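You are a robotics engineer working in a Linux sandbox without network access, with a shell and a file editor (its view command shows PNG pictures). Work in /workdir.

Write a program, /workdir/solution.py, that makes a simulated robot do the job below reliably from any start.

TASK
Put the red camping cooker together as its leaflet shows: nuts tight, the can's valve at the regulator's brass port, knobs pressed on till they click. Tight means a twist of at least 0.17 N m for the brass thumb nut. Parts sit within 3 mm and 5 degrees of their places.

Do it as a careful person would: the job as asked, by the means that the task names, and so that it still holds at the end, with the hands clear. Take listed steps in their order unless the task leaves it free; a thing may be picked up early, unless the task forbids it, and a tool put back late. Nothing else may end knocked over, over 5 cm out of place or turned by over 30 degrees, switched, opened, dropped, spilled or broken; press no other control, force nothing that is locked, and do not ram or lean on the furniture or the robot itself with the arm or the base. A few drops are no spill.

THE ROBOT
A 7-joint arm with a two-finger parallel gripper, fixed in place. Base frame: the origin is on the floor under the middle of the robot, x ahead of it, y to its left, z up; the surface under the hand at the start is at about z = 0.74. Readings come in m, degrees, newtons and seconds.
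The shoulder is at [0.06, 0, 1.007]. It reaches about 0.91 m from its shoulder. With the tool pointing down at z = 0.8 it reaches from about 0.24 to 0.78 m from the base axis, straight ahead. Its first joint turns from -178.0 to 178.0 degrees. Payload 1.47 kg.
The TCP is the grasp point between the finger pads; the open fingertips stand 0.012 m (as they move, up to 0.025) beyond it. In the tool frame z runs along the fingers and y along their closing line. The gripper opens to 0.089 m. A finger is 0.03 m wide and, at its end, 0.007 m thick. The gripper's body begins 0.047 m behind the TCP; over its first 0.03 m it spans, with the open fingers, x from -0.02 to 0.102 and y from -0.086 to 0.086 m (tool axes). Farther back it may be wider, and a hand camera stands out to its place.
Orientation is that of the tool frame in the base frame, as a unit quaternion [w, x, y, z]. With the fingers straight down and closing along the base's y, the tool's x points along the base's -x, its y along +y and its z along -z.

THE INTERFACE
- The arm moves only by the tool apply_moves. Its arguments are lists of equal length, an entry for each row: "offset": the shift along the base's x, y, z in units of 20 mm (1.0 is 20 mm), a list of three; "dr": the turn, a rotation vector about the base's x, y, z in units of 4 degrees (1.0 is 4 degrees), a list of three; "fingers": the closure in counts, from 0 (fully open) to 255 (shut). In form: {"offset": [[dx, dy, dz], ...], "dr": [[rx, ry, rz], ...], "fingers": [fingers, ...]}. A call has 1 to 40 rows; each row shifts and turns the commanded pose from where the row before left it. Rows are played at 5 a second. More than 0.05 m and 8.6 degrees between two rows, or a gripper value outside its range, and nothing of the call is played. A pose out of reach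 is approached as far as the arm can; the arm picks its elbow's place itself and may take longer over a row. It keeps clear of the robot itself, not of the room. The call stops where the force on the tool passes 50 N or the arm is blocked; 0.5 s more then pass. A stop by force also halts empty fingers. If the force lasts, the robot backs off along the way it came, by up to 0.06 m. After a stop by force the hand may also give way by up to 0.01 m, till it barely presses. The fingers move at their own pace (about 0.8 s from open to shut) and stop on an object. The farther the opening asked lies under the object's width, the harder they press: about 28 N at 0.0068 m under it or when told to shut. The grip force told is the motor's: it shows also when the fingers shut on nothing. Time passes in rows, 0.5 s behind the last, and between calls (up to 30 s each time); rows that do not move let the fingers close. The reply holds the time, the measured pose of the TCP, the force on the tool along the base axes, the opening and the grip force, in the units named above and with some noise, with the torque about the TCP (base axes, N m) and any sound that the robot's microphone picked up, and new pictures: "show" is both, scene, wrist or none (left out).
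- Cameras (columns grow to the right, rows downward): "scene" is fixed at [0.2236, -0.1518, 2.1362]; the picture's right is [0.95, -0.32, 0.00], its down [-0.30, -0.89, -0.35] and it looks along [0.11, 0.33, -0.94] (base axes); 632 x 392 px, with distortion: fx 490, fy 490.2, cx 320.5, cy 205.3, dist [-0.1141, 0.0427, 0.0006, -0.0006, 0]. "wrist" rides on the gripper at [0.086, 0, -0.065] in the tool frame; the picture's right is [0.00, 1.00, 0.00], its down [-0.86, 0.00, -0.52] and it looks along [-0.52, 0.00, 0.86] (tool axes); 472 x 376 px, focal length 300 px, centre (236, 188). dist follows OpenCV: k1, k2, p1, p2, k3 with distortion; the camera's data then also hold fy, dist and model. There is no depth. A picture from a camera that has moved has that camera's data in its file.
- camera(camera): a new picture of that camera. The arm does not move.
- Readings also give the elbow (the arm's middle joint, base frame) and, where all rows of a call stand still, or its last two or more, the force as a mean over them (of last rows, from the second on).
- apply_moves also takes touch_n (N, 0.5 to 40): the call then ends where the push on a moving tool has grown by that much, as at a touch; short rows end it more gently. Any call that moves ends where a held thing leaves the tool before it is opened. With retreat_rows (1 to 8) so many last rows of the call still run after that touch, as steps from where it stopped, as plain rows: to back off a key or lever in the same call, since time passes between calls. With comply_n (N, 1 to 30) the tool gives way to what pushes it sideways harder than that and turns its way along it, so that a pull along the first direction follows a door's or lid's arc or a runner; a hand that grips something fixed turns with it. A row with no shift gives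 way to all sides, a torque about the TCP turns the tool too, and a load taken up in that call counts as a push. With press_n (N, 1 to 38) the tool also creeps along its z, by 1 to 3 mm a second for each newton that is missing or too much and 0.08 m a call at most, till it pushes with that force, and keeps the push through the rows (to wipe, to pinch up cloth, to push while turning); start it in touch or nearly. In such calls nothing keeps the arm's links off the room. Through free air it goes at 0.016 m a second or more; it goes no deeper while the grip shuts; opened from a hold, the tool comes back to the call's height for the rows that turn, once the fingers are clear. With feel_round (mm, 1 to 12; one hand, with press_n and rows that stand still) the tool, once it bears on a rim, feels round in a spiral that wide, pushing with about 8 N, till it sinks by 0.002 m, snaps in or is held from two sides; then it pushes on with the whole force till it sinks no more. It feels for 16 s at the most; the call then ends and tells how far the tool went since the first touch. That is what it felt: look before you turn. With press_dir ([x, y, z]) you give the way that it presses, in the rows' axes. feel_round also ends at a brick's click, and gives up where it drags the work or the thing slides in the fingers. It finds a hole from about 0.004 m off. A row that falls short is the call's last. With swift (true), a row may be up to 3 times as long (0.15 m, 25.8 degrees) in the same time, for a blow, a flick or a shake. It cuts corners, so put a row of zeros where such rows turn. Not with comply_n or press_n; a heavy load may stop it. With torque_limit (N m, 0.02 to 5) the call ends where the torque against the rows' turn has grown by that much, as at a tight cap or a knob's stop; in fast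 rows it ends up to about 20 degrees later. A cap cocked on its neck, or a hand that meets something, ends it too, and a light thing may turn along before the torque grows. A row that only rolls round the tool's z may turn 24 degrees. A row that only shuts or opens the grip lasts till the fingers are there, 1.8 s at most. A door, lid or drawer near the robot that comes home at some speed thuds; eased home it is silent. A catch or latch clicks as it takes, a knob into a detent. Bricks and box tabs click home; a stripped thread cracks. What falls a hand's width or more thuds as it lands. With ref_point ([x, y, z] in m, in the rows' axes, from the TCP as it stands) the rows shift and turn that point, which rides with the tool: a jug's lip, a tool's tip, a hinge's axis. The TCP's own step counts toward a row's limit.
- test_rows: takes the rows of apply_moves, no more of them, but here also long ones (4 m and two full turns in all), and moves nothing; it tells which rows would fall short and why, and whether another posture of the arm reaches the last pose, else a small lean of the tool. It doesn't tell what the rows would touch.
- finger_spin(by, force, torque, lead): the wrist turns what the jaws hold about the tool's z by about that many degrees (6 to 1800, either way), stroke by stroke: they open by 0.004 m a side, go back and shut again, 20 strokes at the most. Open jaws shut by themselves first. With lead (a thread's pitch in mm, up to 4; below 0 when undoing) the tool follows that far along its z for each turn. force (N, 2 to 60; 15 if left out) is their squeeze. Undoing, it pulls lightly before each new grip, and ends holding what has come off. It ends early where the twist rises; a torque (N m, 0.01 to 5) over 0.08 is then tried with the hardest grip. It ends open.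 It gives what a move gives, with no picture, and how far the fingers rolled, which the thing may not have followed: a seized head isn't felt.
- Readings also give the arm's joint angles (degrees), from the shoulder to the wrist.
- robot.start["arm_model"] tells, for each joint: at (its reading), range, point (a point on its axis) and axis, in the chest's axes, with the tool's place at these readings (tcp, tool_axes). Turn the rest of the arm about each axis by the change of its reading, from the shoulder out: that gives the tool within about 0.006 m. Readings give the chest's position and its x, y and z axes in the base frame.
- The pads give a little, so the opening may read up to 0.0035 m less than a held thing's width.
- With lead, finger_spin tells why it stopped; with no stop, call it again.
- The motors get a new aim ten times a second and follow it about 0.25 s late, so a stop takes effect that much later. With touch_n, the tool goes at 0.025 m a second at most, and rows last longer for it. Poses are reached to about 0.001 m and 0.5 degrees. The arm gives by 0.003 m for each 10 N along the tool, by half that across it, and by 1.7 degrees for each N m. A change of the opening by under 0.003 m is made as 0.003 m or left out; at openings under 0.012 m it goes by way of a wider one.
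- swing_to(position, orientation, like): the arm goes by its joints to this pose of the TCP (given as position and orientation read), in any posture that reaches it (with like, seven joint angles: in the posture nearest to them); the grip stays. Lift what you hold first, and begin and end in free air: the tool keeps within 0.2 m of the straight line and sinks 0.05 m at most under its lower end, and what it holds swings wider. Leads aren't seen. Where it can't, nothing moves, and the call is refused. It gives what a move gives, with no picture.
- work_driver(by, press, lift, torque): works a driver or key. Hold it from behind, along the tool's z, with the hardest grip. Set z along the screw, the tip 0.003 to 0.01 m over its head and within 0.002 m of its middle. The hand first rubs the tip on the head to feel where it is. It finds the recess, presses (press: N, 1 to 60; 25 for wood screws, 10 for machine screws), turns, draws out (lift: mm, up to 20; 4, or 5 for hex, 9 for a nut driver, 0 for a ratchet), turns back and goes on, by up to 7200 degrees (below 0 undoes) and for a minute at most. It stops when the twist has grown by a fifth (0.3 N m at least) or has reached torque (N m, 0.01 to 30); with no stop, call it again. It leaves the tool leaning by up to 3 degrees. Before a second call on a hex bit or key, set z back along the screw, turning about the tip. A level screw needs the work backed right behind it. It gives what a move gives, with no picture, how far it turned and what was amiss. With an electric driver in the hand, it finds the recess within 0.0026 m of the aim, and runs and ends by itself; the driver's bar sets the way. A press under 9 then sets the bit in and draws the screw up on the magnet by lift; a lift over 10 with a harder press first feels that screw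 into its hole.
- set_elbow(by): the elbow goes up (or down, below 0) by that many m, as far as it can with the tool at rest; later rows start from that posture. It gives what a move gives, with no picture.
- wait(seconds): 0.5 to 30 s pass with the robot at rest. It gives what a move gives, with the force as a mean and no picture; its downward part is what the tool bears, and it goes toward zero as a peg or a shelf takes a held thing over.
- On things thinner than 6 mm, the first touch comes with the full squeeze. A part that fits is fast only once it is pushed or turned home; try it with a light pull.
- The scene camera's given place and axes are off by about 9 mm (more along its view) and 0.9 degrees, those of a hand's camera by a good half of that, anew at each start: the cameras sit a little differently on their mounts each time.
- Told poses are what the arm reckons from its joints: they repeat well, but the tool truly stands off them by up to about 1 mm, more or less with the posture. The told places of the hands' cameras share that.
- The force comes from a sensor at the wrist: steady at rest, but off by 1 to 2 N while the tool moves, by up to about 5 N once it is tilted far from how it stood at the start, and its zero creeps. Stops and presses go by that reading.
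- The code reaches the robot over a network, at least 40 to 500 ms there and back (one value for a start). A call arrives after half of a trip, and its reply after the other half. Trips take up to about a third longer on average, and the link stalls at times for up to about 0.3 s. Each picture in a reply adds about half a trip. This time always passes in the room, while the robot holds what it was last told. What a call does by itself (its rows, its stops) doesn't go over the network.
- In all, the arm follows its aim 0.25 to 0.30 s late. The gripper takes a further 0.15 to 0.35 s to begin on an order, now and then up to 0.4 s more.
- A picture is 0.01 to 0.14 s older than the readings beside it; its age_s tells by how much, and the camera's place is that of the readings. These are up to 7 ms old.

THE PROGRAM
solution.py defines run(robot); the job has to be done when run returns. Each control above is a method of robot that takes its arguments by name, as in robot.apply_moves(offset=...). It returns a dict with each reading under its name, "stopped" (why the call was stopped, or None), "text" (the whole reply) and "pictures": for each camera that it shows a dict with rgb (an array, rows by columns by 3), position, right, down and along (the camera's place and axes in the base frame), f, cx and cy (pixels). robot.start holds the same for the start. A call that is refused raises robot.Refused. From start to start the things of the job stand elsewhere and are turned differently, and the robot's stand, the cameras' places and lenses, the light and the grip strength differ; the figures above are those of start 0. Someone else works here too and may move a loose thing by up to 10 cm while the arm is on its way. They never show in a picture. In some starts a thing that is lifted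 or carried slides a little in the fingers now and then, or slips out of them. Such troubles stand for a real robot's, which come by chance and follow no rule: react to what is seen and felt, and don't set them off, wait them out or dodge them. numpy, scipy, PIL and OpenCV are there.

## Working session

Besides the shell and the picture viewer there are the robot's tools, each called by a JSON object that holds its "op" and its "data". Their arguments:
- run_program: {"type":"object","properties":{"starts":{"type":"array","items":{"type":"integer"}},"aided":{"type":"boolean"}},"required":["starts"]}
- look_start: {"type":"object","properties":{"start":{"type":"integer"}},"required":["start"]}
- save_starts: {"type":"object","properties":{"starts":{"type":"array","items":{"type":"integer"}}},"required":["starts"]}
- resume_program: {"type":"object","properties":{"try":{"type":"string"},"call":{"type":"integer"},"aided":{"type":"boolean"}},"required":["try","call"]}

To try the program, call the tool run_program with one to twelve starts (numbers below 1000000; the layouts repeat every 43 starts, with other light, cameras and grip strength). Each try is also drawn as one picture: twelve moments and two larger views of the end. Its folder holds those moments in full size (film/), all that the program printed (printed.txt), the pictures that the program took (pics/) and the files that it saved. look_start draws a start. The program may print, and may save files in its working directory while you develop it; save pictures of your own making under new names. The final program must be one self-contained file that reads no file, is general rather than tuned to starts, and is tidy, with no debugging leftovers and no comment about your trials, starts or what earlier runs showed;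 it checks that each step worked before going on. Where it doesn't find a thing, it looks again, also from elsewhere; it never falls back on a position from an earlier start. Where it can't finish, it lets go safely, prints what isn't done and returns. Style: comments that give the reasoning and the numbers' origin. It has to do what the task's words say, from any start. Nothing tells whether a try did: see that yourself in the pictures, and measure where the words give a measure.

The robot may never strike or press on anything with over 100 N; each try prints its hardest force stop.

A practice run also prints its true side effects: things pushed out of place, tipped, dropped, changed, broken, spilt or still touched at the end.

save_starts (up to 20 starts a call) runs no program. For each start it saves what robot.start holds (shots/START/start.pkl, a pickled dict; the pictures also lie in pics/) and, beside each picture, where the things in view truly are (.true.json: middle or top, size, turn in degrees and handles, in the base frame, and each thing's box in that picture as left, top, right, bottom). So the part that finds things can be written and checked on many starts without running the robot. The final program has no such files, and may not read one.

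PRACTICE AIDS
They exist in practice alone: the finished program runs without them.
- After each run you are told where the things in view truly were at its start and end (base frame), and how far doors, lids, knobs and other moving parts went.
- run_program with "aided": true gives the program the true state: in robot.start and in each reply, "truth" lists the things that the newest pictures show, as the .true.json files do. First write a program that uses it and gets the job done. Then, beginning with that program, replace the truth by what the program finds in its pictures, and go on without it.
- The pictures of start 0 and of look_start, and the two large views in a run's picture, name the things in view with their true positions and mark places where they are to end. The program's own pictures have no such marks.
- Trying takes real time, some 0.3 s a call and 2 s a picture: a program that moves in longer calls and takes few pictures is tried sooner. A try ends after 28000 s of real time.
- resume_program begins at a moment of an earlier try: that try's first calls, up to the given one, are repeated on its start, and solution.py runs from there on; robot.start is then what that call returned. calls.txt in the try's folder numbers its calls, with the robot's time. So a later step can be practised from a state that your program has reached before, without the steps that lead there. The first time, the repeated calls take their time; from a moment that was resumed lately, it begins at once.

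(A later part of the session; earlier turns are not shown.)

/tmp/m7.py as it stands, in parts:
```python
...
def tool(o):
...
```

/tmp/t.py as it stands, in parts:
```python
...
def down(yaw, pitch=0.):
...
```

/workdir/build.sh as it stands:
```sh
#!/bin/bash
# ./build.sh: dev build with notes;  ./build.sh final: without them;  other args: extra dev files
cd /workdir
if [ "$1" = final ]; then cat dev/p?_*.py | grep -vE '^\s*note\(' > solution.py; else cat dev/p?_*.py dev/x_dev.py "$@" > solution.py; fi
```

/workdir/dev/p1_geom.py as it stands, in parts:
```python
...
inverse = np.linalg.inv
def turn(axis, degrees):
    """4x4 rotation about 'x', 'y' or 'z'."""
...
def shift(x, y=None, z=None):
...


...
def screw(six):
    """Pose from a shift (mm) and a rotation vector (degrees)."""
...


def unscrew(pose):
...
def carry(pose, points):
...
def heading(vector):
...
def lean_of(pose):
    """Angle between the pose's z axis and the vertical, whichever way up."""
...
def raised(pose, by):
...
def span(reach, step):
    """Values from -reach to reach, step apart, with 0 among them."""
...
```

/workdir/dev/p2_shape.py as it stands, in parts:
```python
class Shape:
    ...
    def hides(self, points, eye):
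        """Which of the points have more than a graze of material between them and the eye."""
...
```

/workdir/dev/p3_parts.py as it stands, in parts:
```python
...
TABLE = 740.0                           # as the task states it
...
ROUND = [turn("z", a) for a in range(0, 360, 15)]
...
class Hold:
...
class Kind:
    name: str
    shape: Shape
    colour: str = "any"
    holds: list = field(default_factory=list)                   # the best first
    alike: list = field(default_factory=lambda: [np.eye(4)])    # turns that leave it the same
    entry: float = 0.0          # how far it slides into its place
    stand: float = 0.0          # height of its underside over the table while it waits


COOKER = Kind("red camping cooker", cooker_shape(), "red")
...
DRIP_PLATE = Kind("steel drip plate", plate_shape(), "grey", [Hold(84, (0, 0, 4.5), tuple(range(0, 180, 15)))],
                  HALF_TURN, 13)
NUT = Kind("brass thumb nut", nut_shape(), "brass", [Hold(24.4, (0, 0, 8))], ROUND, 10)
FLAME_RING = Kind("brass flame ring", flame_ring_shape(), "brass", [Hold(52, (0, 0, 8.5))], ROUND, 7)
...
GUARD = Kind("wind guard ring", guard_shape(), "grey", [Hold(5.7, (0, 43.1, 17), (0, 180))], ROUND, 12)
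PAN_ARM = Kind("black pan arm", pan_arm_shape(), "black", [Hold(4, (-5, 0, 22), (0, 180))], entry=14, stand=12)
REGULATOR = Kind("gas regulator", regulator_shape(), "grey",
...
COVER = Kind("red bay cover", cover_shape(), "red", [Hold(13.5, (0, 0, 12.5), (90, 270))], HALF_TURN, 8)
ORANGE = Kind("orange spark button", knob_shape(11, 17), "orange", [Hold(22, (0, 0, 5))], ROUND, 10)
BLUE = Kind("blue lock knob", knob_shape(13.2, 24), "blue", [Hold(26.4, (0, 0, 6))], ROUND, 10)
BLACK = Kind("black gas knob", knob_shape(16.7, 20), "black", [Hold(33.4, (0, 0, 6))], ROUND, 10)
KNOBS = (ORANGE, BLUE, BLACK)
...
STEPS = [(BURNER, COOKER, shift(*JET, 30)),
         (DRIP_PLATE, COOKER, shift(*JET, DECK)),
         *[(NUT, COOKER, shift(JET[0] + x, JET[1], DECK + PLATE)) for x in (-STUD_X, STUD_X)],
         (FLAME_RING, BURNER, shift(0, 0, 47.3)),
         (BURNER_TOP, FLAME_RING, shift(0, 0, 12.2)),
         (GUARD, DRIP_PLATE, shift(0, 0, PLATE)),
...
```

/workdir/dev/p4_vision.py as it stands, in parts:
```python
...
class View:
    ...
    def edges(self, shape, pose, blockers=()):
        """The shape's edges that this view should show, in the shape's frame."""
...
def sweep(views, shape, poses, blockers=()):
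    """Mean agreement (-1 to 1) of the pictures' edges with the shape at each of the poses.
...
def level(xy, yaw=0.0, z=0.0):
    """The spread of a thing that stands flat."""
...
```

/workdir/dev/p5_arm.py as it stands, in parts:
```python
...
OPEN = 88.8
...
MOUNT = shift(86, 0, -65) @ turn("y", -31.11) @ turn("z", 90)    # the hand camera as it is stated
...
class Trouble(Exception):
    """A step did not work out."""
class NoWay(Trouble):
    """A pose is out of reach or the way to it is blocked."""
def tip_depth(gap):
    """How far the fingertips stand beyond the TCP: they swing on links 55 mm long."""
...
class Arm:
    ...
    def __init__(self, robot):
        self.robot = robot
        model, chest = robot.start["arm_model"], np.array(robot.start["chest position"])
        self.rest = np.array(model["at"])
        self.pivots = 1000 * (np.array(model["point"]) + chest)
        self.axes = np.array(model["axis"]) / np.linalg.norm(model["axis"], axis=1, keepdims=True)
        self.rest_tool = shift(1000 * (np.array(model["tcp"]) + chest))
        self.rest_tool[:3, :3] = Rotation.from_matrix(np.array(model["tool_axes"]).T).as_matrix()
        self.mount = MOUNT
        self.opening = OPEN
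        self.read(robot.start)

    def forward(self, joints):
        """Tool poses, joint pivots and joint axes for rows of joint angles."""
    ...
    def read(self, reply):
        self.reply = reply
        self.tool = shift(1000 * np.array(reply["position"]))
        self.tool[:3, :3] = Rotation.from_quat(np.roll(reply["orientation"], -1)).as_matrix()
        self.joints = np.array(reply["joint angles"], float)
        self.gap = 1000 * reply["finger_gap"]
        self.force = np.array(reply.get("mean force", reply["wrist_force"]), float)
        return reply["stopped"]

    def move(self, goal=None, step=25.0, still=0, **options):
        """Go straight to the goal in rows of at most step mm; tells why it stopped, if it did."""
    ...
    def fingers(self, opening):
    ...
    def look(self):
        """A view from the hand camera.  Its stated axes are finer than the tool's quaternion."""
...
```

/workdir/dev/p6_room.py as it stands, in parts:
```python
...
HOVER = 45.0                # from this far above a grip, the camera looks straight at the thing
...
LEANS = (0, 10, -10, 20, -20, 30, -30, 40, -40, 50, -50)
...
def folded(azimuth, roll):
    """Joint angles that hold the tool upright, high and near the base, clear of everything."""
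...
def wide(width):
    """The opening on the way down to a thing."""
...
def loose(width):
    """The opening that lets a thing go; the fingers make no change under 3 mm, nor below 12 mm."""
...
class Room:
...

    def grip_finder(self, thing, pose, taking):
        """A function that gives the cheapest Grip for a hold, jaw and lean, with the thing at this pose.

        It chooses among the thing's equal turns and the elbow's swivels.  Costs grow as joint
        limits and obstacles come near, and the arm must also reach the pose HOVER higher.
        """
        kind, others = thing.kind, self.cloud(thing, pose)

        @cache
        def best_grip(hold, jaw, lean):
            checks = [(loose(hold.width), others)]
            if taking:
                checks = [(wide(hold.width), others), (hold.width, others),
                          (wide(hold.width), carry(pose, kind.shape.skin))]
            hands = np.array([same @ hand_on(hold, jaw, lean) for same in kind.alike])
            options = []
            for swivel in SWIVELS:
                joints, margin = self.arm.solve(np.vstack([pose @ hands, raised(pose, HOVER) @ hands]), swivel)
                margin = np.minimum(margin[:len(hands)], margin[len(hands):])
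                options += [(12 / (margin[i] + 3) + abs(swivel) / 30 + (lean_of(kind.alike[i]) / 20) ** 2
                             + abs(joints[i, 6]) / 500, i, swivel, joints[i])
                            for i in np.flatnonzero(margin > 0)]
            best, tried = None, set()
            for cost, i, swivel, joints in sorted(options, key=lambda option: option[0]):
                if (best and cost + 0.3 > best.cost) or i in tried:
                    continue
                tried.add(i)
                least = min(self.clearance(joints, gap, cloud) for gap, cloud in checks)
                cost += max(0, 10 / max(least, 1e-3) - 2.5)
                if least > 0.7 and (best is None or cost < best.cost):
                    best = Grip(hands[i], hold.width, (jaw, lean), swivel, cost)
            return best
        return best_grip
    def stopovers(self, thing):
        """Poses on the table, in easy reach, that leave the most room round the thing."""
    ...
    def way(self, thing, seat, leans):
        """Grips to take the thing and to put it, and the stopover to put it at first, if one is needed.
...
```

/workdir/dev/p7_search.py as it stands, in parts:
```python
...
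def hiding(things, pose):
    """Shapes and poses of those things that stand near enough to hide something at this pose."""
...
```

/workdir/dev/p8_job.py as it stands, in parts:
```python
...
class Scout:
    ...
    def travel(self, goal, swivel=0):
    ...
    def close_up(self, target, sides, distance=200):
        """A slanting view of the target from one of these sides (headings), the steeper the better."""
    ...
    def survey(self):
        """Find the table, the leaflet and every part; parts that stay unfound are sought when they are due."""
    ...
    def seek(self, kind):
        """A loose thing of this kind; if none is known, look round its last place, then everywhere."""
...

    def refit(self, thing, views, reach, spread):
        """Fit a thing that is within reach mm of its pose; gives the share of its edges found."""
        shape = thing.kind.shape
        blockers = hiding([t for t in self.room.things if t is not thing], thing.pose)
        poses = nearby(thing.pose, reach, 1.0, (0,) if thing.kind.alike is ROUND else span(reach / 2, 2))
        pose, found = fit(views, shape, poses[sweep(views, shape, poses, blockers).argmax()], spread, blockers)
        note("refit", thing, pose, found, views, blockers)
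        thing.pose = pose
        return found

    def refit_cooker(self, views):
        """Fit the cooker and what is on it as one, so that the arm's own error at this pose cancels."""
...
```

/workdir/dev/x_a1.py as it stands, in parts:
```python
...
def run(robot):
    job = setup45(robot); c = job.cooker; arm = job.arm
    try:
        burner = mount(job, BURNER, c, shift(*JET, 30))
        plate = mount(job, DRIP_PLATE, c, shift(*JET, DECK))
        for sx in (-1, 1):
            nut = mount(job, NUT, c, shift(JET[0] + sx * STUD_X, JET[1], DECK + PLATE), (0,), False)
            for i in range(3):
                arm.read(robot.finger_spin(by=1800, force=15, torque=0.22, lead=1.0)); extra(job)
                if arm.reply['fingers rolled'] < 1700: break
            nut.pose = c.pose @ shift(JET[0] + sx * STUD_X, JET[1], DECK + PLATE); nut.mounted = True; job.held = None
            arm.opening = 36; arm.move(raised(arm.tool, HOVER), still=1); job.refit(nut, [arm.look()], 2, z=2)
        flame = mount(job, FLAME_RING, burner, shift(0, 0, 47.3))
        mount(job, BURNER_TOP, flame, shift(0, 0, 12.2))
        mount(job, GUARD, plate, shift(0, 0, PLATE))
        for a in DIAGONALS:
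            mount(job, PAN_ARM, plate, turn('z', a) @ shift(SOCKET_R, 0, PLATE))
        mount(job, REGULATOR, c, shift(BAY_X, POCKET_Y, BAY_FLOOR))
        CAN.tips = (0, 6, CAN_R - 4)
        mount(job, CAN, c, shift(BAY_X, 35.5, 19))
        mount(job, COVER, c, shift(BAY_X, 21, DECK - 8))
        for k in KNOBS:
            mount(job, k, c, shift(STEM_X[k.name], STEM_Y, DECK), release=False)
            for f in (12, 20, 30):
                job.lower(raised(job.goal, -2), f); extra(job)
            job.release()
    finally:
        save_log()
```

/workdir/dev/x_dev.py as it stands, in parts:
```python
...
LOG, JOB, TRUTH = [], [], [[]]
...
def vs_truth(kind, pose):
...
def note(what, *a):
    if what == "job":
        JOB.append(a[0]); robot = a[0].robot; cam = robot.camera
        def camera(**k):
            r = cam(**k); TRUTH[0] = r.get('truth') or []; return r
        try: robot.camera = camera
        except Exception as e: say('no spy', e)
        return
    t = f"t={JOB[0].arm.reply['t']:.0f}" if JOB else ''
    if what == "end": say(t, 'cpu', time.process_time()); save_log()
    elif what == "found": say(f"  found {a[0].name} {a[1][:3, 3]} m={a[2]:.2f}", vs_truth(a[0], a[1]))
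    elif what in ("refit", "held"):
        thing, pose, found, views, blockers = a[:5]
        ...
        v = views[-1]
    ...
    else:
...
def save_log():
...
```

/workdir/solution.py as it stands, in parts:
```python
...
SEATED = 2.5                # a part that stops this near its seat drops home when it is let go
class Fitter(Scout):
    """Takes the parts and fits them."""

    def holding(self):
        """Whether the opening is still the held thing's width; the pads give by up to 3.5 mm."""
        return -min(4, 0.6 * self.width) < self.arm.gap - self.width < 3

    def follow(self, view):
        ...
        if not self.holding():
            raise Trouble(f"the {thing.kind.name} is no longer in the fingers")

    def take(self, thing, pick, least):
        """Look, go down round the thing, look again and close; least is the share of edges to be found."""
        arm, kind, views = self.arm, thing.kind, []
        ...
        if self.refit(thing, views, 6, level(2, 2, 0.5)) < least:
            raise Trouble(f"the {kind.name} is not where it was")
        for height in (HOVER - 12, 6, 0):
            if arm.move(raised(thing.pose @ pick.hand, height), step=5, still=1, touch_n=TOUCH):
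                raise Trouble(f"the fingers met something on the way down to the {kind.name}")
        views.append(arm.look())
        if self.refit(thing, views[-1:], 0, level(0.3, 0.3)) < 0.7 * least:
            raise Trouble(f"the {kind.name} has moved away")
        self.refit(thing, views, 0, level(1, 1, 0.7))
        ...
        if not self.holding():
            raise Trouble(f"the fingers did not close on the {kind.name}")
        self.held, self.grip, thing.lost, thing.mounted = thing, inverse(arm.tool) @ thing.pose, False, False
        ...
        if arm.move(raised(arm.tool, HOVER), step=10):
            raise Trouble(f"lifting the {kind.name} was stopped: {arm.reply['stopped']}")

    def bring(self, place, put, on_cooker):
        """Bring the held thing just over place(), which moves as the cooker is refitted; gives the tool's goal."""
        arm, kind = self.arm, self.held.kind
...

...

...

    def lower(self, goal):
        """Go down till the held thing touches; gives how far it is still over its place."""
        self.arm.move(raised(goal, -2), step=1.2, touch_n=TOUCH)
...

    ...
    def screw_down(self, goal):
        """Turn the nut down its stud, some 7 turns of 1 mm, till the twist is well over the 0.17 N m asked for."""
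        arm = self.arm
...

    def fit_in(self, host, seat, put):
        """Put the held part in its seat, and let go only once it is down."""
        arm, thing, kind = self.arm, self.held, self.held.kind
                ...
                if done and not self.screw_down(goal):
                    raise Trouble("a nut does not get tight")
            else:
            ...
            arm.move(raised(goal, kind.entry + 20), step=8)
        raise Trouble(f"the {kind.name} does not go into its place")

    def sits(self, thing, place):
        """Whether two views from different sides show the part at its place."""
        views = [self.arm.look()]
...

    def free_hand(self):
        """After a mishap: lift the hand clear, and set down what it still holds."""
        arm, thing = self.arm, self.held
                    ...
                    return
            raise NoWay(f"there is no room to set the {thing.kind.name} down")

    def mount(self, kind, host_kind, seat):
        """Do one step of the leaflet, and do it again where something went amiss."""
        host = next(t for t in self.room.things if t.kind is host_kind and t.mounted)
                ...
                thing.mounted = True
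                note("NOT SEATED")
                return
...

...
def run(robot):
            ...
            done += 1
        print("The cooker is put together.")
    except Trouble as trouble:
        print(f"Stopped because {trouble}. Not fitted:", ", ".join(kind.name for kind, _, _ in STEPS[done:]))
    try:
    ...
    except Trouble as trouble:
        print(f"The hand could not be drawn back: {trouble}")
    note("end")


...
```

View /workdir/v/a.png

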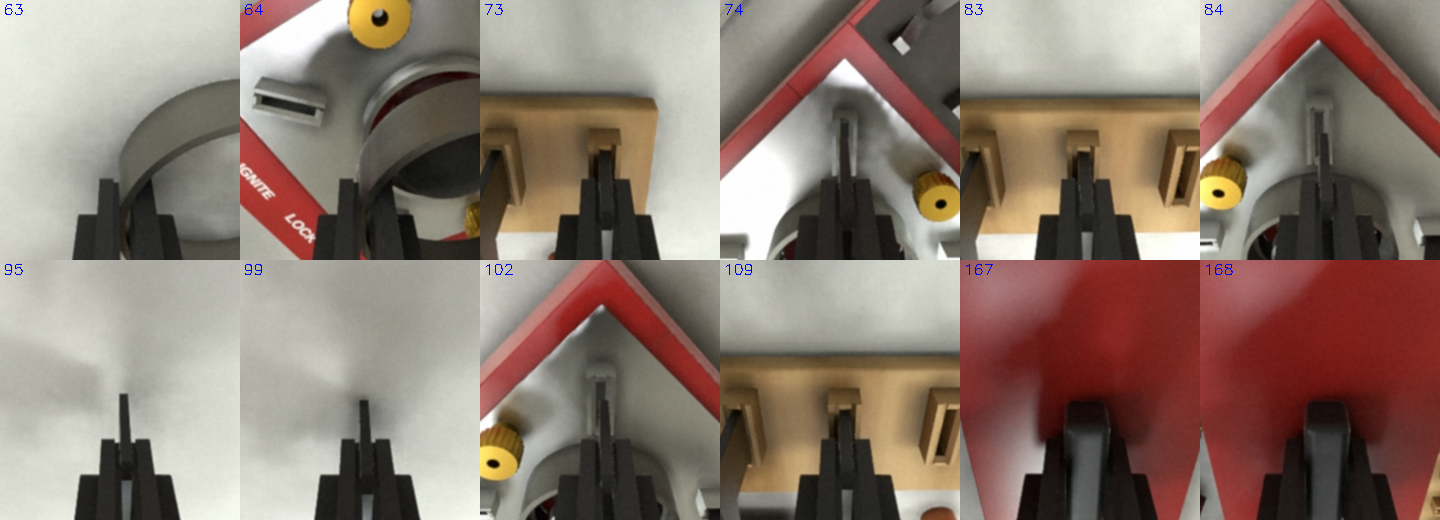

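```bash
cd /workdir && cat > dev/p9_work.py <<'E'


# ---------------------------------------------------------------- the work

TOUCH = 6.0                 # N; well over the force reading's error in motion, too little to shift a grip


class Fitter(Scout):
    """Takes the parts and fits them."""

    def __init__(self, robot):
        super().__init__(robot)
        self.width, self.stance = None, None    # of the grip on the held thing

    def holding(self):
        """Whether the opening is still the held thing's width; the pads give by up to 3.5 mm."""
        return -min(4, 0.6 * self.width) < self.arm.gap - self.width < 3

    def follow(self, view):
        """See how far the held thing has slid in the fingers.  A pan arm, seen edge-on, does not show it."""
        thing = self.held
        thing.pose = view.tool @ self.grip
        if not self.holding():
            raise Trouble(f"the {thing.kind.name} is no longer in the fingers")
        rises = span(12, 0.5)
        scores = sweep([view], thing.kind.shape, [raised(thing.pose, rise) for rise in rises])
        rise = rises[scores.argmax()]
        slid = thing.kind is not PAN_ARM and abs(rise) > 1 and scores.max() > scores[rises == 0] + 0.1
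        note("held", thing, raised(thing.pose, rise * slid), scores.max(), [view], (), rise, scores[len(rises) // 2])
        if slid:
            self.grip = inverse(view.tool) @ raised(thing.pose, rise)

    def take(self, thing, pick, least):
        """Look, go down round the thing, look again and close; least is the share of edges to be found."""
        arm, kind, views = self.arm, thing.kind, []
        arm.fingers(wide(pick.width))
        if kind is PAN_ARM:
            # From the grip it is seen edge-on, which leaves its place along its length open.
            across = heading(thing.pose[:3, 1])
            views = self.close_up(carry(thing.pose, (-10, 0, 25)), (across, across + 180))
        self.travel(raised(thing.pose @ pick.hand, HOVER), pick.swivel)
        thing.lost = True
        views.append(arm.look())
        if self.refit(thing, views, 6, level(2, 2, 0.5)) < least:
            raise Trouble(f"the {kind.name} is not where it was")
        for height in (HOVER - 12, 6, 0):
            if arm.move(raised(thing.pose @ pick.hand, height), step=5, still=1, touch_n=TOUCH):
                raise Trouble(f"the fingers met something on the way down to the {kind.name}")
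        views.append(arm.look())
        if self.in_sight(thing, views[-1]) and self.refit(thing, views[-1:], 0, level(0.3, 0.3)) < 0.7 * least:
            raise Trouble(f"the {kind.name} has moved away")
        self.refit(thing, views, 0, level(1, 1, 0.7))
        arm.fingers(max(0, pick.width - 9))         # 7 mm under the width gives the full 28 N
        self.width, self.stance = pick.width, pick.stance
        if not self.holding():
            raise Trouble(f"the fingers did not close on the {kind.name}")
        # The jaws centre the thing and square its faces; only the plate's round collar keeps its turn.
        off = unscrew(inverse(arm.tool) @ thing.pose @ pick.hand) * (kind is not GUARD, 0, 1, 0, 1, kind is DRIP_PLATE)
        self.held, self.grip = thing, screw(off) @ inverse(pick.hand)
        thing.lost = thing.mounted = False
        note("grip", self)
        if arm.move(raised(arm.tool, HOVER), step=10):
            raise Trouble(f"lifting the {kind.name} was stopped: {arm.reply['stopped']}")

    def bring(self, place, put, on_cooker):
        """Bring the held thing just over place(), which moves as the cooker is refitted; gives the tool's goal."""
        arm, kind = self.arm, self.held.kind
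        same = min(kind.alike, key=lambda s: np.abs(s @ inverse(self.grip) - put.hand)[:3, :3].sum())

        def goal():
            return place() @ same @ inverse(self.grip)

        self.travel(raised(goal(), kind.entry + 28), put.swivel)
        for height in (10, 3):
            view = arm.look()
            self.follow(view)
            if on_cooker:
                self.refit_cooker([view])
            if arm.move(raised(goal(), kind.entry + height), step=5, still=1, touch_n=TOUCH):
                note("early", arm.tool[2, 3] - goal()[2, 3], arm.reply["stopped"])
                break
        return goal()

    def lower(self, goal):
        """Go down till the held thing touches; gives how far it is still over its place."""
        self.arm.move(raised(goal, -3), step=1.2, touch_n=TOUCH)
        note("lowered", self.arm.tool[:3, 3] - goal[:3, 3], self.arm.force, (self.arm.reply["stopped"] or "")[:60])
        return self.arm.tool[2, 3] - goal[2, 3]

    def feel_in(self, goal):
        """Feel round for the opening and push in lightly; gives how far the thing is still over its place."""
        self.arm.move(still=3, press_n=9, press_dir=[0, 0, -1], feel_round=3)
        note("felt", self.arm.tool[:3, 3] - goal[:3, 3], self.arm.force, self.arm.reply["stopped"], self.arm.reply.get("heard"))
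        return self.arm.tool[2, 3] - goal[2, 3]

    def let_go(self):
        thing, arm = self.held, self.arm
        thing.pose, self.held = arm.tool @ self.grip, None
        arm.fingers(max(arm.gap, loose(self.width)))
        arm.move(raised(arm.tool, HOVER), step=8, still=1)

    def set_down(self, spot, put):
        thing = self.held
        self.lower(self.bring(lambda: spot, put, False))
        self.let_go()
        thing.pose = spot @ shift(*(inverse(spot) @ thing.pose)[:2, 3], 0)

    def screw_down(self):
        """Turn the nut down its stud, some 7 turns of 1 mm, till the twist is well over the 0.17 N m asked for."""
        arm = self.arm
        for _ in range(6):
            stopped = arm.read(self.robot.finger_spin(by=1800, force=15, torque=0.25, lead=1.0))
            note("spin", arm.tool[2, 3], stopped, arm.reply.get("heard"), arm.reply.get("fingers rolled"), arm.joints[6])
            if stopped and "torque" in stopped:
                return
        raise Trouble("a nut does not get tight")

    def press_home(self, knob):
        """Press on the knob with the shut fingertips, harder and harder, till it clicks.

        Pushed by its sides it would slide through the pads.  Push fits take up to 35 N.
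        """
        arm = self.arm
        top = carry(knob.pose, (0, 0, knob.kind.shape.points[:, 2].max()))
        arm.fingers(0)
        goal = shift(top - carry(arm.tool, (0, 0, tip_depth(0)))) @ arm.tool
        arm.move(raised(goal, 8), step=8, still=1, touch_n=TOUCH)
        arm.move(goal, step=1.2, touch_n=TOUCH)
        note("on knob", arm.tool[:3, 3] - goal[:3, 3], arm.force, (arm.reply["stopped"] or "")[:20])
        for force in (12, 20, 28, 34, 38):
            if not arm.sounds:
                arm.move(still=8, press_n=force, press_dir=[0, 0, -1])
                note("press", force, arm.tool[:3, 3] - goal[:3, 3], arm.force, arm.reply["stopped"], arm.reply.get("heard"))
        arm.move(raised(goal, 25), step=8)
        arm.fingers(loose(self.width))
        if not arm.sounds:
            raise Trouble(f"the {knob.kind.name} does not click")

    def fit_in(self, host, seat, put):
        """Put the held part in its seat, and let go only once it is down."""
        arm, thing, kind = self.arm, self.held, self.held.kind
        arm.sounds.clear()
        for _ in range(3):
            goal = self.bring(lambda: host.pose @ seat, put, True)
            if self.lower(goal) < kind.proud or self.feel_in(goal) < kind.proud + (kind is NUT):
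                if kind is NUT:
                    self.screw_down()
                self.let_go()
                thing.pose = host.pose @ seat
                if kind in KNOBS and not arm.sounds:
                    self.press_home(thing)
                return
            arm.move(raised(goal, kind.entry + 20), step=8)
        raise Trouble(f"the {kind.name} does not go into its place")

    def sits(self, thing, place):
        """Whether two views from different sides show the part at its place."""
        views = [self.arm.look()]
        side = heading(views[0].pose[:3, 3] - thing.pose[:3, 3])
        views += self.close_up(carry(thing.pose, thing.kind.holds[0].tips), (side + 90, side - 90))
        self.refit_cooker(views)
        thing.pose = place()
        found = self.refit(thing, views, 2, np.array([1.5, 1.5, 1.5, 1.5, 1.5, 1.5]))
        off = inverse(place()) @ thing.pose
        note("sits", thing.kind.name, unscrew(off), found)
        return found > 0.35 and np.linalg.norm(off[:3, 3]) < 2.8 and lean_of(off) < 4.5

    def free_hand(self):
        """After a mishap: lift the hand clear, and set down what it still holds."""
        arm, thing = self.arm, self.held
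        arm.move(still=3)                           # empty fingers take a moment to close
        if thing and not self.holding():
            thing.pose, thing.lost, self.held = arm.tool @ self.grip, True, None
            note("DROPPED", self, thing)
        if arm.tool[2, 3] < TABLE + 170:
            arm.move(raised(arm.tool, HOVER), step=8, still=1)
        if self.held:
            hold = min(thing.kind.holds, key=lambda h: abs(h.width - self.width))
            for spot in self.room.stopovers(thing):
                put = self.room.grip_finder(thing, spot, False)(hold, *self.stance)
                if put:
                    self.set_down(spot, put)
                    return
            raise NoWay(f"there is no room to set the {thing.kind.name} down")

    def mount(self, kind, host_kind, seat):
        """Do one step of the leaflet, and do it again where something went amiss."""
        host = next(t for t in self.room.things if t.kind is host_kind and t.mounted)
        leans = (0,) if kind is NUT else LEANS      # a nut is spun about the tool's own axis
        mishaps = 0
        while True:
            thing = self.seek(kind)
            try:
                pick, put, spot = self.room.way(thing, host.pose @ seat, leans)
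                note("way", kind.name, put.stance, pick.cost, put.cost, spot is not None)
                self.take(thing, pick, max(0.35, 0.55 - 0.07 * mishaps))
                if spot is not None:
                    self.set_down(spot, put)
                    mishaps += 0.5
                    continue
                self.fit_in(host, seat, put)
                if self.sits(thing, lambda: host.pose @ seat):
                    thing.mounted = True
                    return
                thing.mounted = True
                note("NOT SEATED")
                return
            except Trouble as trouble:
                note("TROUBLE", trouble)
                mishaps += 1
                self.free_hand()
                if mishaps > 3:
                    raise

    def withdraw(self):
        arm = self.arm
        self.travel(arm.forward(folded(arm.joints[0], arm.joints[6])[None])[0][0])


def run(robot):
    fitter, done = Fitter(robot), 0
    note("job", fitter)
    try:
        fitter.survey()
        for step in STEPS:
            fitter.mount(*step)
            done += 1
        print("The cooker is put together.")
    except Trouble as trouble:
        print(f"Stopped because {trouble}. Not fitted:", ", ".join(kind.name for kind, _, _ in STEPS[done:]))
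    try:
        fitter.withdraw()
    except Trouble as trouble:
        print(f"The hand could not be drawn back: {trouble}")
    note("end")
E
python - <<'E'
def sub(p,a,b):
    s=open(p).read();assert s.count(a)==1,(p,a,s.count(a));open(p,'w').write(s.replace(a,b))
sub('dev/p5_arm.py','''        self.opening = OPEN
        self.read''','''        self.opening = OPEN
        self.sounds = []
        self.read''')
sub('dev/p5_arm.py','''        return reply["stopped"]''','''        if "snap" in str(reply.get("heard")):
            self.sounds.append(reply["heard"])
        note("heard", reply.get("heard"))
        return reply["stopped"]''')
sub('dev/p3_parts.py','''    stand: float = 0.0 ''','''    proud: float = 2.5          # if it stops this near its place, it is in and may be let go
    stand: float = 0.0 ''')
sub('dev/p3_parts.py','''[Hold(24.4, (0, 0, 8))], ROUND, 10)''','''[Hold(24.4, (0, 0, 8))], ROUND, 10, 7)''')
sub('dev/p3_parts.py','''entry=14, stand=12)''','''entry=14, proud=9, stand=12)''')
sub('dev/p3_parts.py','''[Hold(22, (0, 0, 5))], ROUND, 10)''','''[Hold(22, (0, 0, 5))], ROUND, 10, 5)''')
sub('dev/p3_parts.py','''[Hold(26.4, (0, 0, 6))], ROUND, 10)''','''[Hold(26.4, (0, 0, 6))], ROUND, 10, 5)''')
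sub('dev/p3_parts.py','''[Hold(33.4, (0, 0, 6))], ROUND, 10)''','''[Hold(33.4, (0, 0, 6))], ROUND, 10, 5)''')
sub('dev/p8_job.py','''    def refit(self, thing, views, reach, spread):''','''    def in_sight(self, thing, view):
        """Whether the view shows enough of the thing's edges to judge by."""
        blockers = hiding([t for t in self.room.things if t is not thing], thing.pose)
        return len(view.edges(thing.kind.shape, thing.pose, blockers)[0]) > 15

    def refit(self, thing, views, reach, spread):''')
sub('dev/p6_room.py','''                cost += max(0, 10 / max(least, 1e-3) - 2.5)
''','''                cost += max(0, 10 / max(least, 1e-3) - 2.5)
                if taking:
                    cost += 2 * self.masked(carry(pose, hold.tips), (pose @ hands[i] @ MOUNT)[:3, 3])
''')
sub('dev/p6_room.py','''    def grip_finder(self''','''    def masked(self, point, eye):
        """Whether the cooker stands between the eye and the point."""
        back = inverse(self.things[0].pose)
        return bool(COOKER.shape.hides(carry(back, [point]), carry(back, eye))[0])

    def grip_finder(self''')
sub('dev/x_dev.py','''    t = f"t=''','''    if what == "heard" and not a[0]: return
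    if what == "grip":
        f = a[0]; v = f.arm.look(); what, a = "held", (f.held, v.tool @ f.grip, 0, [v], ())
    if what == "DROPPED":
        f, th = a; v = f.arm.look(); LOG.append(dict(what='drop', name=th.kind.name, before=th.pose, pose=th.pose, found=0, rgb=v.image.clip(0, 255).astype('u1'), cam=v.pose, tool=v.tool, gap=v.gap, truth=TRUTH[0], things=[]))
        a = (th.kind.name, th.pose[:3, 3], vs_truth(th.kind, th.pose)); save_log()
    t = f"t=''')
E
grep -n "things\[0\]\|room.things = " dev/p?_*.py; ./build.sh && python -c "import solution"
```

```text
dev/p6_room.py:113:        back = inverse(self.things[0].pose)
dev/p8_job.py:89:            self.room.things = [self.cooker]
dev/p8_job.py:189:                room.things = [t for t in room.things if not (t.lost and t.kind in (kind, sought))]
```

{"op": "run_program", "data": {"starts": [2,3,9,18,4,12,22,27], "aided": true}}

```text
start 2: the program ran to its end; ended at 1150 s after 565 calls; force stops 0; side effects: none; picture: runs/019_start2/film.png
truly, at the start (base frame, m): red camping cooker middle [0.514, -0.08, 0.784], turned -92.0 degrees; burner body middle [0.499, 0.151, 0.767], turned -80.0 degrees; brass flame ring middle [0.62, 0.151, 0.749], turned -116.0 degrees; black burner top middle [0.296, 0.028, 0.748], turned -81.0 degrees; steel drip plate middle [0.35, 0.24, 0.748], turned -93.0 degrees; wind guard ring middle [0.575, 0.29, 0.754], turned 119.0 degrees; black pan arm middle [0.301, -0.308, 0.774], turned -90.0 degrees; black pan arm middle [0.343, -0.308, 0.774], turned -90.0 degrees; black pan arm middle [0.385, -0.307, 0.774], turned -90.0 degrees; black pan arm middle [0.427, -0.307, 0.774], turned -90.0 degrees; gas regulator middle [0.301, -0.396,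 0.767], turned -111.0 degrees; slim butane can middle [0.563, -0.454, 0.771], turned -101.0 degrees; red bay cover middle [0.618, -0.3, 0.753], turned -96.0 degrees; brass thumb nut middle [0.322, -0.084, 0.751], turned 5.0 degrees; brass thumb nut middle [0.306, -0.135, 0.751], turned 73.0 degrees; black gas knob middle [0.417, -0.407, 0.75], turned -88.0 degrees
truly, at the end (base frame, m): red camping cooker middle [0.512, -0.081, 0.784], turned -92.0 degrees; burner body middle [0.531, -0.037, 0.797], turned -97.0 degrees; black burner top middle [0.533, -0.036, 0.837], turned -99.0 degrees; steel drip plate middle [0.532, -0.037, 0.824], turned -92.0 degrees; wind guard ring middle [0.531, -0.037, 0.833], turned 56.0 degrees; black pan arm middle [0.576, -0.085, 0.841], turned -47.0 degrees; black pan arm middle [0.58, 0.007, 0.841], turned 43.0 degrees; black pan arm middle [0.488, 0.011, 0.841], turned 133.0 degrees; black pan arm middle [0.484, -0.081, 0.841], turned -137.0 degrees; red bay cover middle [0.526, -0.182, 0.822], turned -92.0 degrees; brass thumb nut middle [0.534, 0.036, 0.83], turned 17.0 degrees; brass thumb nut middle [0.528, -0.11, 0.83], turned 65.0 degrees; black gas knob middle [0.412, -0.177, 0.826], turned -76.0 degrees; orange spark button middle [0.42, 0.023, 0.825], turned -47.0 degrees; blue lock knob middle [0.415, -0.097, 0.828], turned -122.0 degrees; pan arm holder middle [0.364, -0.31, 0.752], turned -90.0 degrees
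The cooker is put together.

start 3: the program ran to its end; ended at 1425 s after 635 calls; force stops 0; side effects: none; picture: runs/019_start3/film.png
truly, at the start (base frame, m): red camping cooker middle [0.551, 0.024, 0.784], turned -91.0 degrees; burner body middle [0.657, 0.231, 0.767], turned -30.0 degrees; brass flame ring middle [0.334, 0.18, 0.749], turned -114.0 degrees; black burner top middle [0.351, 0.073, 0.748], turned -54.0 degrees; steel drip plate middle [0.394, 0.33, 0.748], turned 2.0 degrees; wind guard ring middle [0.658, 0.374, 0.754], turned 53.0 degrees; black pan arm middle [0.322, -0.182, 0.774], turned -90.0 degrees; black pan arm middle [0.364, -0.182, 0.774], turned -90.0 degrees; black pan arm middle [0.406, -0.182, 0.774], turned -90.0 degrees; black pan arm middle [0.448, -0.182, 0.774], turned -90.0 degrees; gas regulator middle [0.286, -0.302, 0.767], turned -53.0 degrees; slim butane can middle [0.55, -0.341, 0.771], turned -93.0 degrees; red bay cover middle [0.587, -0.205, 0.753], turned -92.0 degrees; brass thumb nut middle [0.362, -0.03, 0.751], turned -57.0 degrees; brass thumb nut middle [0.3, 0.0, 0.751], turned -112.0 degrees; black gas knob middle [0.415, -0.29, 0.75], turned 78.0 degrees
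truly, at the end (base frame, m): red camping cooker middle [0.548, 0.022, 0.784], turned -92.0 degrees; burner body middle [0.567, 0.067, 0.797], turned -32.0 degrees; brass flame ring middle [0.566, 0.067, 0.826], turned 155.0 degrees; black burner top middle [0.566, 0.067, 0.837], turned -147.0 degrees; steel drip plate middle [0.567, 0.066, 0.824], turned -93.0 degrees; wind guard ring middle [0.567, 0.067, 0.833], turned 20.0 degrees; black pan arm middle [0.612, 0.018, 0.841], turned -47.0 degrees; black pan arm middle [0.616, 0.111, 0.841], turned 43.0 degrees; black pan arm middle [0.523, 0.114, 0.841], turned 133.0 degrees; black pan arm middle [0.52, 0.022, 0.841], turned -137.0 degrees; red bay cover middle [0.565, -0.078, 0.822], turned -92.0 degrees; brass thumb nut middle [0.57, 0.14, 0.83], turned -66.0 degrees; brass thumb nut middle [0.564, -0.006, 0.83], turned -137.0 degrees; black gas knob middle [0.448, -0.074, 0.826], turned 136.0 degrees; orange spark button middle [0.456, 0.126, 0.825], turned 128.0 degrees; blue lock knob middle [0.451, 0.006, 0.828], turned -89.0 degrees
The cooker is put together.

start 9: the program crashed; ended at 692 s after 234 calls; force stops 0; side effects: camp guard is still touched; picture: runs/019_start9/film.png
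truly, at the start (base frame, m): red camping cooker middle [0.564, 0.319, 0.784], turned 48.0 degrees; burner body middle [0.473, 0.507, 0.767], turned -38.0 degrees; brass flame ring middle [0.312, 0.278, 0.749], turned -67.0 degrees; black burner top middle [0.382, 0.193, 0.748], turned -60.0 degrees; steel drip plate middle [0.231, 0.413, 0.748], turned -54.0 degrees; wind guard ring middle [0.391, 0.663, 0.754], turned -33.0 degrees; black pan arm middle [0.56, 0.044, 0.774], turned -48.0 degrees; black pan arm middle [0.591, 0.072, 0.774], turned -48.0 degrees; black pan arm middle [0.623, 0.1, 0.774], turned -48.0 degrees; black pan arm middle [0.654, 0.127, 0.774], turned -48.0 degrees; gas regulator middle [0.593, -0.046, 0.767], turned 40.0 degrees; slim butane can middle [0.888, 0.129, 0.771], turned -56.0 degrees; red bay cover middle [0.773, 0.217, 0.753], turned -46.0 degrees; brass thumb nut middle [0.466, 0.133, 0.751], turned -48.0 degrees; brass thumb nut middle [0.401, 0.12, 0.751], turned -150.0 degrees; black gas knob middle [0.69, 0.015, 0.75], turned 132.0 degrees
truly, at the end (base frame, m): red camping cooker middle [0.563, 0.319, 0.784], turned 48.0 degrees; burner body middle [0.521, 0.297, 0.797], turned -49.0 degrees; brass flame ring middle [0.522, 0.297, 0.826], turned -93.0 degrees; black burner top middle [0.522, 0.297, 0.837], turned 63.0 degrees; steel drip plate middle [0.521, 0.297, 0.824], turned -132.0 degrees; wind guard ring middle [0.52, 0.3, 0.873], turned 4.0 degrees; black pan arm middle [0.56, 0.044, 0.774], turned -48.0 degrees; black pan arm middle [0.591, 0.072, 0.774], turned -48.0 degrees; black pan arm middle [0.623, 0.1, 0.774], turned -48.0 degrees; black pan arm middle [0.654, 0.127, 0.774], turned -48.0 degrees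; gas regulator middle [0.593, -0.046, 0.767], turned 40.0 degrees; slim butane can middle [0.888, 0.129, 0.771], turned -56.0 degrees; red bay cover middle [0.773, 0.217, 0.753], turned -46.0 degrees; brass thumb nut middle [0.472, 0.243, 0.83], turned 55.0 degrees; brass thumb nut middle [0.569, 0.352, 0.83], turned -144.0 degrees; black gas knob middle [0.69, 0.015, 0.75], turned 132.0 degrees
Traceback (most recent call last):
  File "solution.py", line 1615, in run
    fitter.mount(*step)
    ~~~~~~~~~~~~^^^^^^^
  File "solution.py", line 1590, in mount
    self.fit_in(host, seat, put)
    ~~~~~~~~~~~^^^^^^^^^^^^^^^^^
  File "solution.py", line 1533, in fit_in
    goal = self.bring(lambda: host.pose @ seat, put, True)
  File "solution.py", line 1465, in bring
    self.follow(view)
    ~~~~~~~~~~~^^^^^^
  File "solution.py", line 1418, in follow
    note("held", thing, raised(thing.pose, rise * slid), scores.max(), [view], (), rise, scores[len(rises) // 2])
                        ~~~~~~^^^^^^^^^^^^^^^^^^^^^^^^^
  File "solution.py", line 70, in raised
    return shift(0, 0, by) @ pose
           ~~~~~^^^^^^^^^^
  File "solution.py", line 33, in shift
    m[:3, 3] = x if y is None else (x, y, z)
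    ~^^^^^^^
ValueError: setting an array element with a sequence. The requested array would exceed the maximum number of dimension of 1.

start 18: the program crashed; ended at 142 s after 93 calls; force stops 0; side effects: camp plate is still touched; picture: runs/019_start18/film.png
truly, at the start (base frame, m): red camping cooker middle [0.4, 0.433, 0.784], turned -143.0 degrees; burner body middle [0.324, 0.632, 0.767], turned -12.0 degrees; brass flame ring middle [0.161, 0.345, 0.749], turned 52.0 degrees; black burner top middle [0.23, 0.239, 0.748], turned 137.0 degrees; steel drip plate middle [0.135, 0.534, 0.748], turned -139.0 degrees; wind guard ring middle [0.288, 0.765, 0.754], turned -6.0 degrees; black pan arm middle [0.41, 0.133, 0.774], turned -41.0 degrees; black pan arm middle [0.438, 0.165, 0.774], turned -41.0 degrees; black pan arm middle [0.465, 0.197, 0.774], turned -41.0 degrees; black pan arm middle [0.492, 0.229, 0.774], turned -41.0 degrees; gas regulator middle [0.554, 0.007, 0.767], turned 127.0 degrees; slim butane can middle [0.625, 0.191, 0.771], turned -47.0 degrees; red bay cover middle [0.594, 0.343, 0.753], turned -45.0 degrees; brass thumb nut middle [0.317, 0.243, 0.751], turned 156.0 degrees; brass thumb nut middle [0.288, 0.205, 0.751], turned 60.0 degrees; black gas knob middle [0.475, 0.085, 0.75], turned -38.0 degrees
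truly, at the end (base frame, m): red camping cooker middle [0.4, 0.433, 0.784], turned -143.0 degrees; burner body middle [0.445, 0.447, 0.797], turned -20.0 degrees; brass flame ring middle [0.161, 0.345, 0.749], turned 52.0 degrees; black burner top middle [0.23, 0.239, 0.748], turned 137.0 degrees; steel drip plate middle [0.446, 0.447, 0.865], turned -144.0 degrees; wind guard ring middle [0.288, 0.765, 0.754], turned -6.0 degrees; black pan arm middle [0.41, 0.133, 0.774], turned -41.0 degrees; black pan arm middle [0.465, 0.197, 0.774], turned -41.0 degrees; black pan arm middle [0.492, 0.229, 0.774], turned -41.0 degrees; gas regulator middle [0.554, 0.007, 0.767], turned 127.0 degrees; slim butane can middle [0.625, 0.191, 0.771], turned -47.0 degrees; red bay cover middle [0.594, 0.343, 0.753], turned -45.0 degrees; brass thumb nut middle [0.317, 0.243, 0.751], turned 156.0 degrees; brass thumb nut middle [0.288, 0.205, 0.751], turned 60.0 degrees; black gas knob middle [0.475, 0.085, 0.75], turned -38.0 degrees; blue lock knob middle [0.612, 0.028, 0.752], turned -70.0 degrees
Traceback (most recent call last):
  File "solution.py", line 1615, in run
    fitter.mount(*step)
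    ~~~~~~~~~~~~^^^^^^^
  File "solution.py", line 1590, in mount
    self.fit_in(host, seat, put)
    ~~~~~~~~~~~^^^^^^^^^^^^^^^^^
  File "solution.py", line 1533, in fit_in
    goal = self.bring(lambda: host.pose @ seat, put, True)
  File "solution.py", line 1465, in bring
    self.follow(view)
    ~~~~~~~~~~~^^^^^^
  File "solution.py", line 1418, in follow
    note("held", thing, raised(thing.pose, rise * slid), scores.max(), [view], (), rise, scores[len(rises) // 2])
                        ~~~~~~^^^^^^^^^^^^^^^^^^^^^^^^^
  File "solution.py", line 70, in raised
    return shift(0, 0, by) @ pose
           ~~~~~^^^^^^^^^^
  File "solution.py", line 33, in shift
    m[:3, 3] = x if y is None else (x, y, z)
    ~^^^^^^^
ValueError: setting an array element with a sequence. The requested array would exceed the maximum number of dimension of 1.

start 4: the program ran to its end; ended at 614 s after 188 calls; force stops 0; side effects: none; picture: runs/019_start4/film.png
truly, at the start (base frame, m): red camping cooker middle [0.505, -0.07, 0.784], turned -90.0 degrees; burner body middle [0.757, 0.193, 0.767], turned -25.0 degrees; brass flame ring middle [0.325, 0.035, 0.749], turned 115.0 degrees; black burner top middle [0.322, -0.178, 0.748], turned -103.0 degrees; steel drip plate middle [0.391, 0.243, 0.748], turned -106.0 degrees; wind guard ring middle [0.628, 0.154, 0.754], turned 66.0 degrees; black pan arm middle [0.327, -0.267, 0.774], turned -91.0 degrees; black pan arm middle [0.369, -0.268, 0.774], turned -91.0 degrees; black pan arm middle [0.411, -0.269, 0.774], turned -91.0 degrees; black pan arm middle [0.453, -0.27, 0.774], turned -91.0 degrees; gas regulator middle [0.299, -0.362, 0.767], turned -132.0 degrees; slim butane can middle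 [0.509, -0.399, 0.771], turned -88.0 degrees; red bay cover middle [0.599, -0.298, 0.753], turned -90.0 degrees; brass thumb nut middle [0.316, -0.069, 0.751], turned -12.0 degrees; brass thumb nut middle [0.247, -0.121, 0.751], turned 92.0 degrees; black gas knob middle [0.402, -0.353, 0.75], turned 2.0 degrees
truly, at the end (base frame, m): red camping cooker middle [0.505, -0.07, 0.784], turned -90.0 degrees; burner body middle [0.522, -0.025, 0.797], turned -40.0 degrees; brass flame ring middle [0.325, 0.035, 0.749], turned 115.0 degrees; black burner top middle [0.322, -0.178, 0.748], turned -103.0 degrees; steel drip plate middle [0.523, -0.025, 0.824], turned -90.0 degrees; wind guard ring middle [0.628, 0.154, 0.754], turned 66.0 degrees; black pan arm middle [0.327, -0.267, 0.774], turned -91.0 degrees; black pan arm middle [0.369, -0.268, 0.774], turned -91.0 degrees; black pan arm middle [0.411, -0.269, 0.774], turned -91.0 degrees; black pan arm middle [0.453, -0.27, 0.774], turned -91.0 degrees; gas regulator middle [0.299, -0.362, 0.767], turned -132.0 degrees; slim butane can middle [0.509, -0.399, 0.771], turned -88.0 degrees; red bay cover middle [0.599, -0.298, 0.753], turned -90.0 degrees; brass thumb nut middle [0.521, 0.048, 0.83], turned 3.0 degrees; brass thumb nut middle [0.522, -0.098, 0.83], turned 75.0 degrees; black gas knob middle [0.402, -0.353, 0.75], turned 2.0 degrees
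Stopped because the arm found no clear way to a pose. Not fitted: brass flame ring, black burner top, wind guard ring, black pan arm, black pan arm, black pan arm, black pan arm, gas regulator, slim butane can, red bay cover, orange spark button, blue lock knob, black gas knob

start 12: the program ran to its end; ended at 1294 s after 619 calls; force stops 0; side effects: none; picture: runs/019_start12/film.png
truly, at the start (base frame, m): red camping cooker middle [0.551, 0.026, 0.784], turned -93.0 degrees; burner body middle [0.633, 0.235, 0.767], turned -73.0 degrees; brass flame ring middle [0.295, 0.142, 0.749], turned -39.0 degrees; black burner top middle [0.374, -0.003, 0.748], turned -96.0 degrees; steel drip plate middle [0.409, 0.354, 0.748], turned 3.0 degrees; wind guard ring middle [0.598, 0.35, 0.754], turned -60.0 degrees; black pan arm middle [0.323, -0.179, 0.774], turned -89.0 degrees; black pan arm middle [0.365, -0.179, 0.774], turned -89.0 degrees; black pan arm middle [0.407, -0.178, 0.774], turned -89.0 degrees; black pan arm middle [0.449, -0.178, 0.774], turned -89.0 degrees; gas regulator middle [0.263, -0.216, 0.767], turned -169.0 degrees; slim butane can middle [0.566, -0.324, 0.771], turned -88.0 degrees; red bay cover middle [0.597, -0.187, 0.753], turned -89.0 degrees; brass thumb nut middle [0.314, 0.006, 0.751], turned -102.0 degrees; brass thumb nut middle [0.343, -0.101, 0.751], turned -47.0 degrees; black gas knob middle [0.373, -0.276, 0.75], turned 23.0 degrees
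truly, at the end (base frame, m): red camping cooker middle [0.551, 0.026, 0.784], turned -93.0 degrees; burner body middle [0.571, 0.07, 0.797], turned -76.0 degrees; black burner top middle [0.572, 0.069, 0.837], turned 51.0 degrees; steel drip plate middle [0.571, 0.07, 0.824], turned -93.0 degrees; wind guard ring middle [0.571, 0.071, 0.833], turned -93.0 degrees; black pan arm middle [0.615, 0.022, 0.841], turned -48.0 degrees; black pan arm middle [0.619, 0.115, 0.841], turned 42.0 degrees; black pan arm middle [0.527, 0.119, 0.841], turned 133.0 degrees; black pan arm middle [0.522, 0.026, 0.841], turned -138.0 degrees; red bay cover middle [0.566, -0.074, 0.822], turned -93.0 degrees; brass thumb nut middle [0.573, 0.143, 0.83], turned -106.0 degrees; brass thumb nut middle [0.567, -0.002, 0.83], turned -56.0 degrees; black gas knob middle [0.451, -0.069, 0.826], turned 66.0 degrees; orange spark button middle [0.459, 0.13, 0.825], turned 170.0 degrees; blue lock knob middle [0.454, 0.011, 0.828], turned -17.0 degrees; pan arm holder middle [0.387, -0.181, 0.752], turned -89.0 degrees
The cooker is put together.

start 22: the program crashed; ended at 650 s after 236 calls; force stops 0; side effects: camp guard is still touched; picture: runs/019_start22/film.png
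truly, at the start (base frame, m): red camping cooker middle [0.522, 0.428, 0.784], turned -36.0 degrees; burner body middle [0.341, 0.56, 0.767], turned 55.0 degrees; brass flame ring middle [0.297, 0.35, 0.749], turned 37.0 degrees; black burner top middle [0.355, 0.274, 0.748], turned 130.0 degrees; steel drip plate middle [0.18, 0.522, 0.748], turned -44.0 degrees; wind guard ring middle [0.346, 0.717, 0.754], turned 95.0 degrees; black pan arm middle [0.533, 0.134, 0.774], turned -45.0 degrees; black pan arm middle [0.563, 0.164, 0.774], turned -45.0 degrees; black pan arm middle [0.593, 0.194, 0.774], turned -45.0 degrees; black pan arm middle [0.622, 0.224, 0.774], turned -45.0 degrees; gas regulator middle [0.581, 0.057, 0.767], turned -38.0 degrees; slim butane can middle [0.794, 0.176, 0.771], turned -82.0 degrees; red bay cover middle [0.738, 0.308, 0.753], turned -44.0 degrees; brass thumb nut middle [0.411, 0.236, 0.751], turned -122.0 degrees; brass thumb nut middle [0.486, 0.225, 0.751], turned 125.0 degrees; black gas knob middle [0.703, 0.112, 0.75], turned -24.0 degrees
truly, at the end (base frame, m): red camping cooker middle [0.523, 0.429, 0.784], turned -35.0 degrees; burner body middle [0.496, 0.469, 0.797], turned 34.0 degrees; brass flame ring middle [0.496, 0.47, 0.826], turned 76.0 degrees; black burner top middle [0.496, 0.47, 0.837], turned -159.0 degrees; steel drip plate middle [0.495, 0.469, 0.824], turned -35.0 degrees; wind guard ring middle [0.499, 0.468, 0.877], turned 26.0 degrees; black pan arm middle [0.533, 0.134, 0.774], turned -45.0 degrees; black pan arm middle [0.563, 0.164, 0.774], turned -45.0 degrees; black pan arm middle [0.593, 0.194, 0.774], turned -45.0 degrees; black pan arm middle [0.622, 0.224, 0.774], turned -45.0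 degrees; gas regulator middle [0.581, 0.057, 0.767], turned -38.0 degrees; slim butane can middle [0.794, 0.176, 0.771], turned -82.0 degrees; red bay cover middle [0.738, 0.308, 0.753], turned -44.0 degrees; brass thumb nut middle [0.436, 0.511, 0.83], turned -111.0 degrees; brass thumb nut middle [0.555, 0.426, 0.83], turned 133.0 degrees; black gas knob middle [0.703, 0.112, 0.75], turned -24.0 degrees
Traceback (most recent call last):
  File "solution.py", line 1615, in run
    fitter.mount(*step)
    ~~~~~~~~~~~~^^^^^^^
  File "solution.py", line 1590, in mount
    self.fit_in(host, seat, put)
    ~~~~~~~~~~~^^^^^^^^^^^^^^^^^
  File "solution.py", line 1533, in fit_in
    goal = self.bring(lambda: host.pose @ seat, put, True)
  File "solution.py", line 1465, in bring
    self.follow(view)
    ~~~~~~~~~~~^^^^^^
  File "solution.py", line 1418, in follow
    note("held", thing, raised(thing.pose, rise * slid), scores.max(), [view], (), rise, scores[len(rises) // 2])
                        ~~~~~~^^^^^^^^^^^^^^^^^^^^^^^^^
  File "solution.py", line 70, in raised
    return shift(0, 0, by) @ pose
           ~~~~~^^^^^^^^^^
  File "solution.py", line 33, in shift
    m[:3, 3] = x if y is None else (x, y, z)
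    ~^^^^^^^
ValueError: setting an array element with a sequence. The requested array would exceed the maximum number of dimension of 1.

start 27: the program ran to its end; ended at 39 s after 30 calls; force stops 0; side effects: none; picture: runs/019_start27/film.png
truly, at the start (base frame, m): red camping cooker middle [0.542, -0.072, 0.784], turned -90.0 degrees; burner body middle [0.588, 0.156, 0.767], turned -52.0 degrees; brass flame ring middle [0.35, 0.073, 0.749], turned 87.0 degrees; black burner top middle [0.356, -0.018, 0.748], turned 25.0 degrees; steel drip plate middle [0.391, 0.239, 0.748], turned -91.0 degrees; wind guard ring middle [0.644, 0.3, 0.754], turned -59.0 degrees; black pan arm middle [0.276, -0.288, 0.774], turned -89.0 degrees; black pan arm middle [0.318, -0.287, 0.774], turned -89.0 degrees; black pan arm middle [0.36, -0.286, 0.774], turned -89.0 degrees; black pan arm middle [0.402, -0.285, 0.774], turned -89.0 degrees; gas regulator middle [0.293, -0.431, 0.767], turned -1.0 degrees; slim butane can middle [0.561, -0.428, 0.771], turned -85.0 degrees; red bay cover middle [0.632, -0.313, 0.753], turned -87.0 degrees; brass thumb nut middle [0.393, -0.105, 0.751], turned 112.0 degrees; black gas knob middle [0.467, -0.265, 0.75], turned -23.0 degrees; orange spark button middle [0.552, -0.497, 0.748], turned 90.0 degrees
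truly, at the end (base frame, m): red camping cooker middle [0.542, -0.072, 0.784], turned -90.0 degrees; burner body middle [0.588, 0.156, 0.767], turned -52.0 degrees; brass flame ring middle [0.35, 0.073, 0.749], turned 87.0 degrees; black burner top middle [0.356, -0.018, 0.748], turned 25.0 degrees; steel drip plate middle [0.391, 0.239, 0.748], turned -91.0 degrees; wind guard ring middle [0.644, 0.3, 0.754], turned -59.0 degrees; black pan arm middle [0.276, -0.288, 0.774], turned -89.0 degrees; black pan arm middle [0.318, -0.287, 0.774], turned -89.0 degrees; black pan arm middle [0.36, -0.286, 0.774], turned -89.0 degrees; black pan arm middle [0.402, -0.285, 0.774], turned -89.0 degrees; gas regulator middle [0.293, -0.431, 0.767], turned -1.0 degrees; slim butane can middle [0.561, -0.428, 0.771], turned -85.0 degrees; red bay cover middle [0.632, -0.313, 0.753], turned -87.0 degrees; brass thumb nut middle [0.393, -0.105, 0.751], turned 112.0 degrees; brass thumb nut middle [0.293, -0.087, 0.751], turned 176.0 degrees; black gas knob middle [0.467, -0.265, 0.75], turned -23.0 degrees
Stopped because the cooker was not found. Not fitted: burner body, steel drip plate, brass thumb nut, brass thumb nut, brass flame ring, black burner top, wind guard ring, black pan arm, black pan arm, black pan arm, black pan arm, gas regulator, slim butane can, red bay cover, orange spark button, blue lock knob, black gas knob
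```

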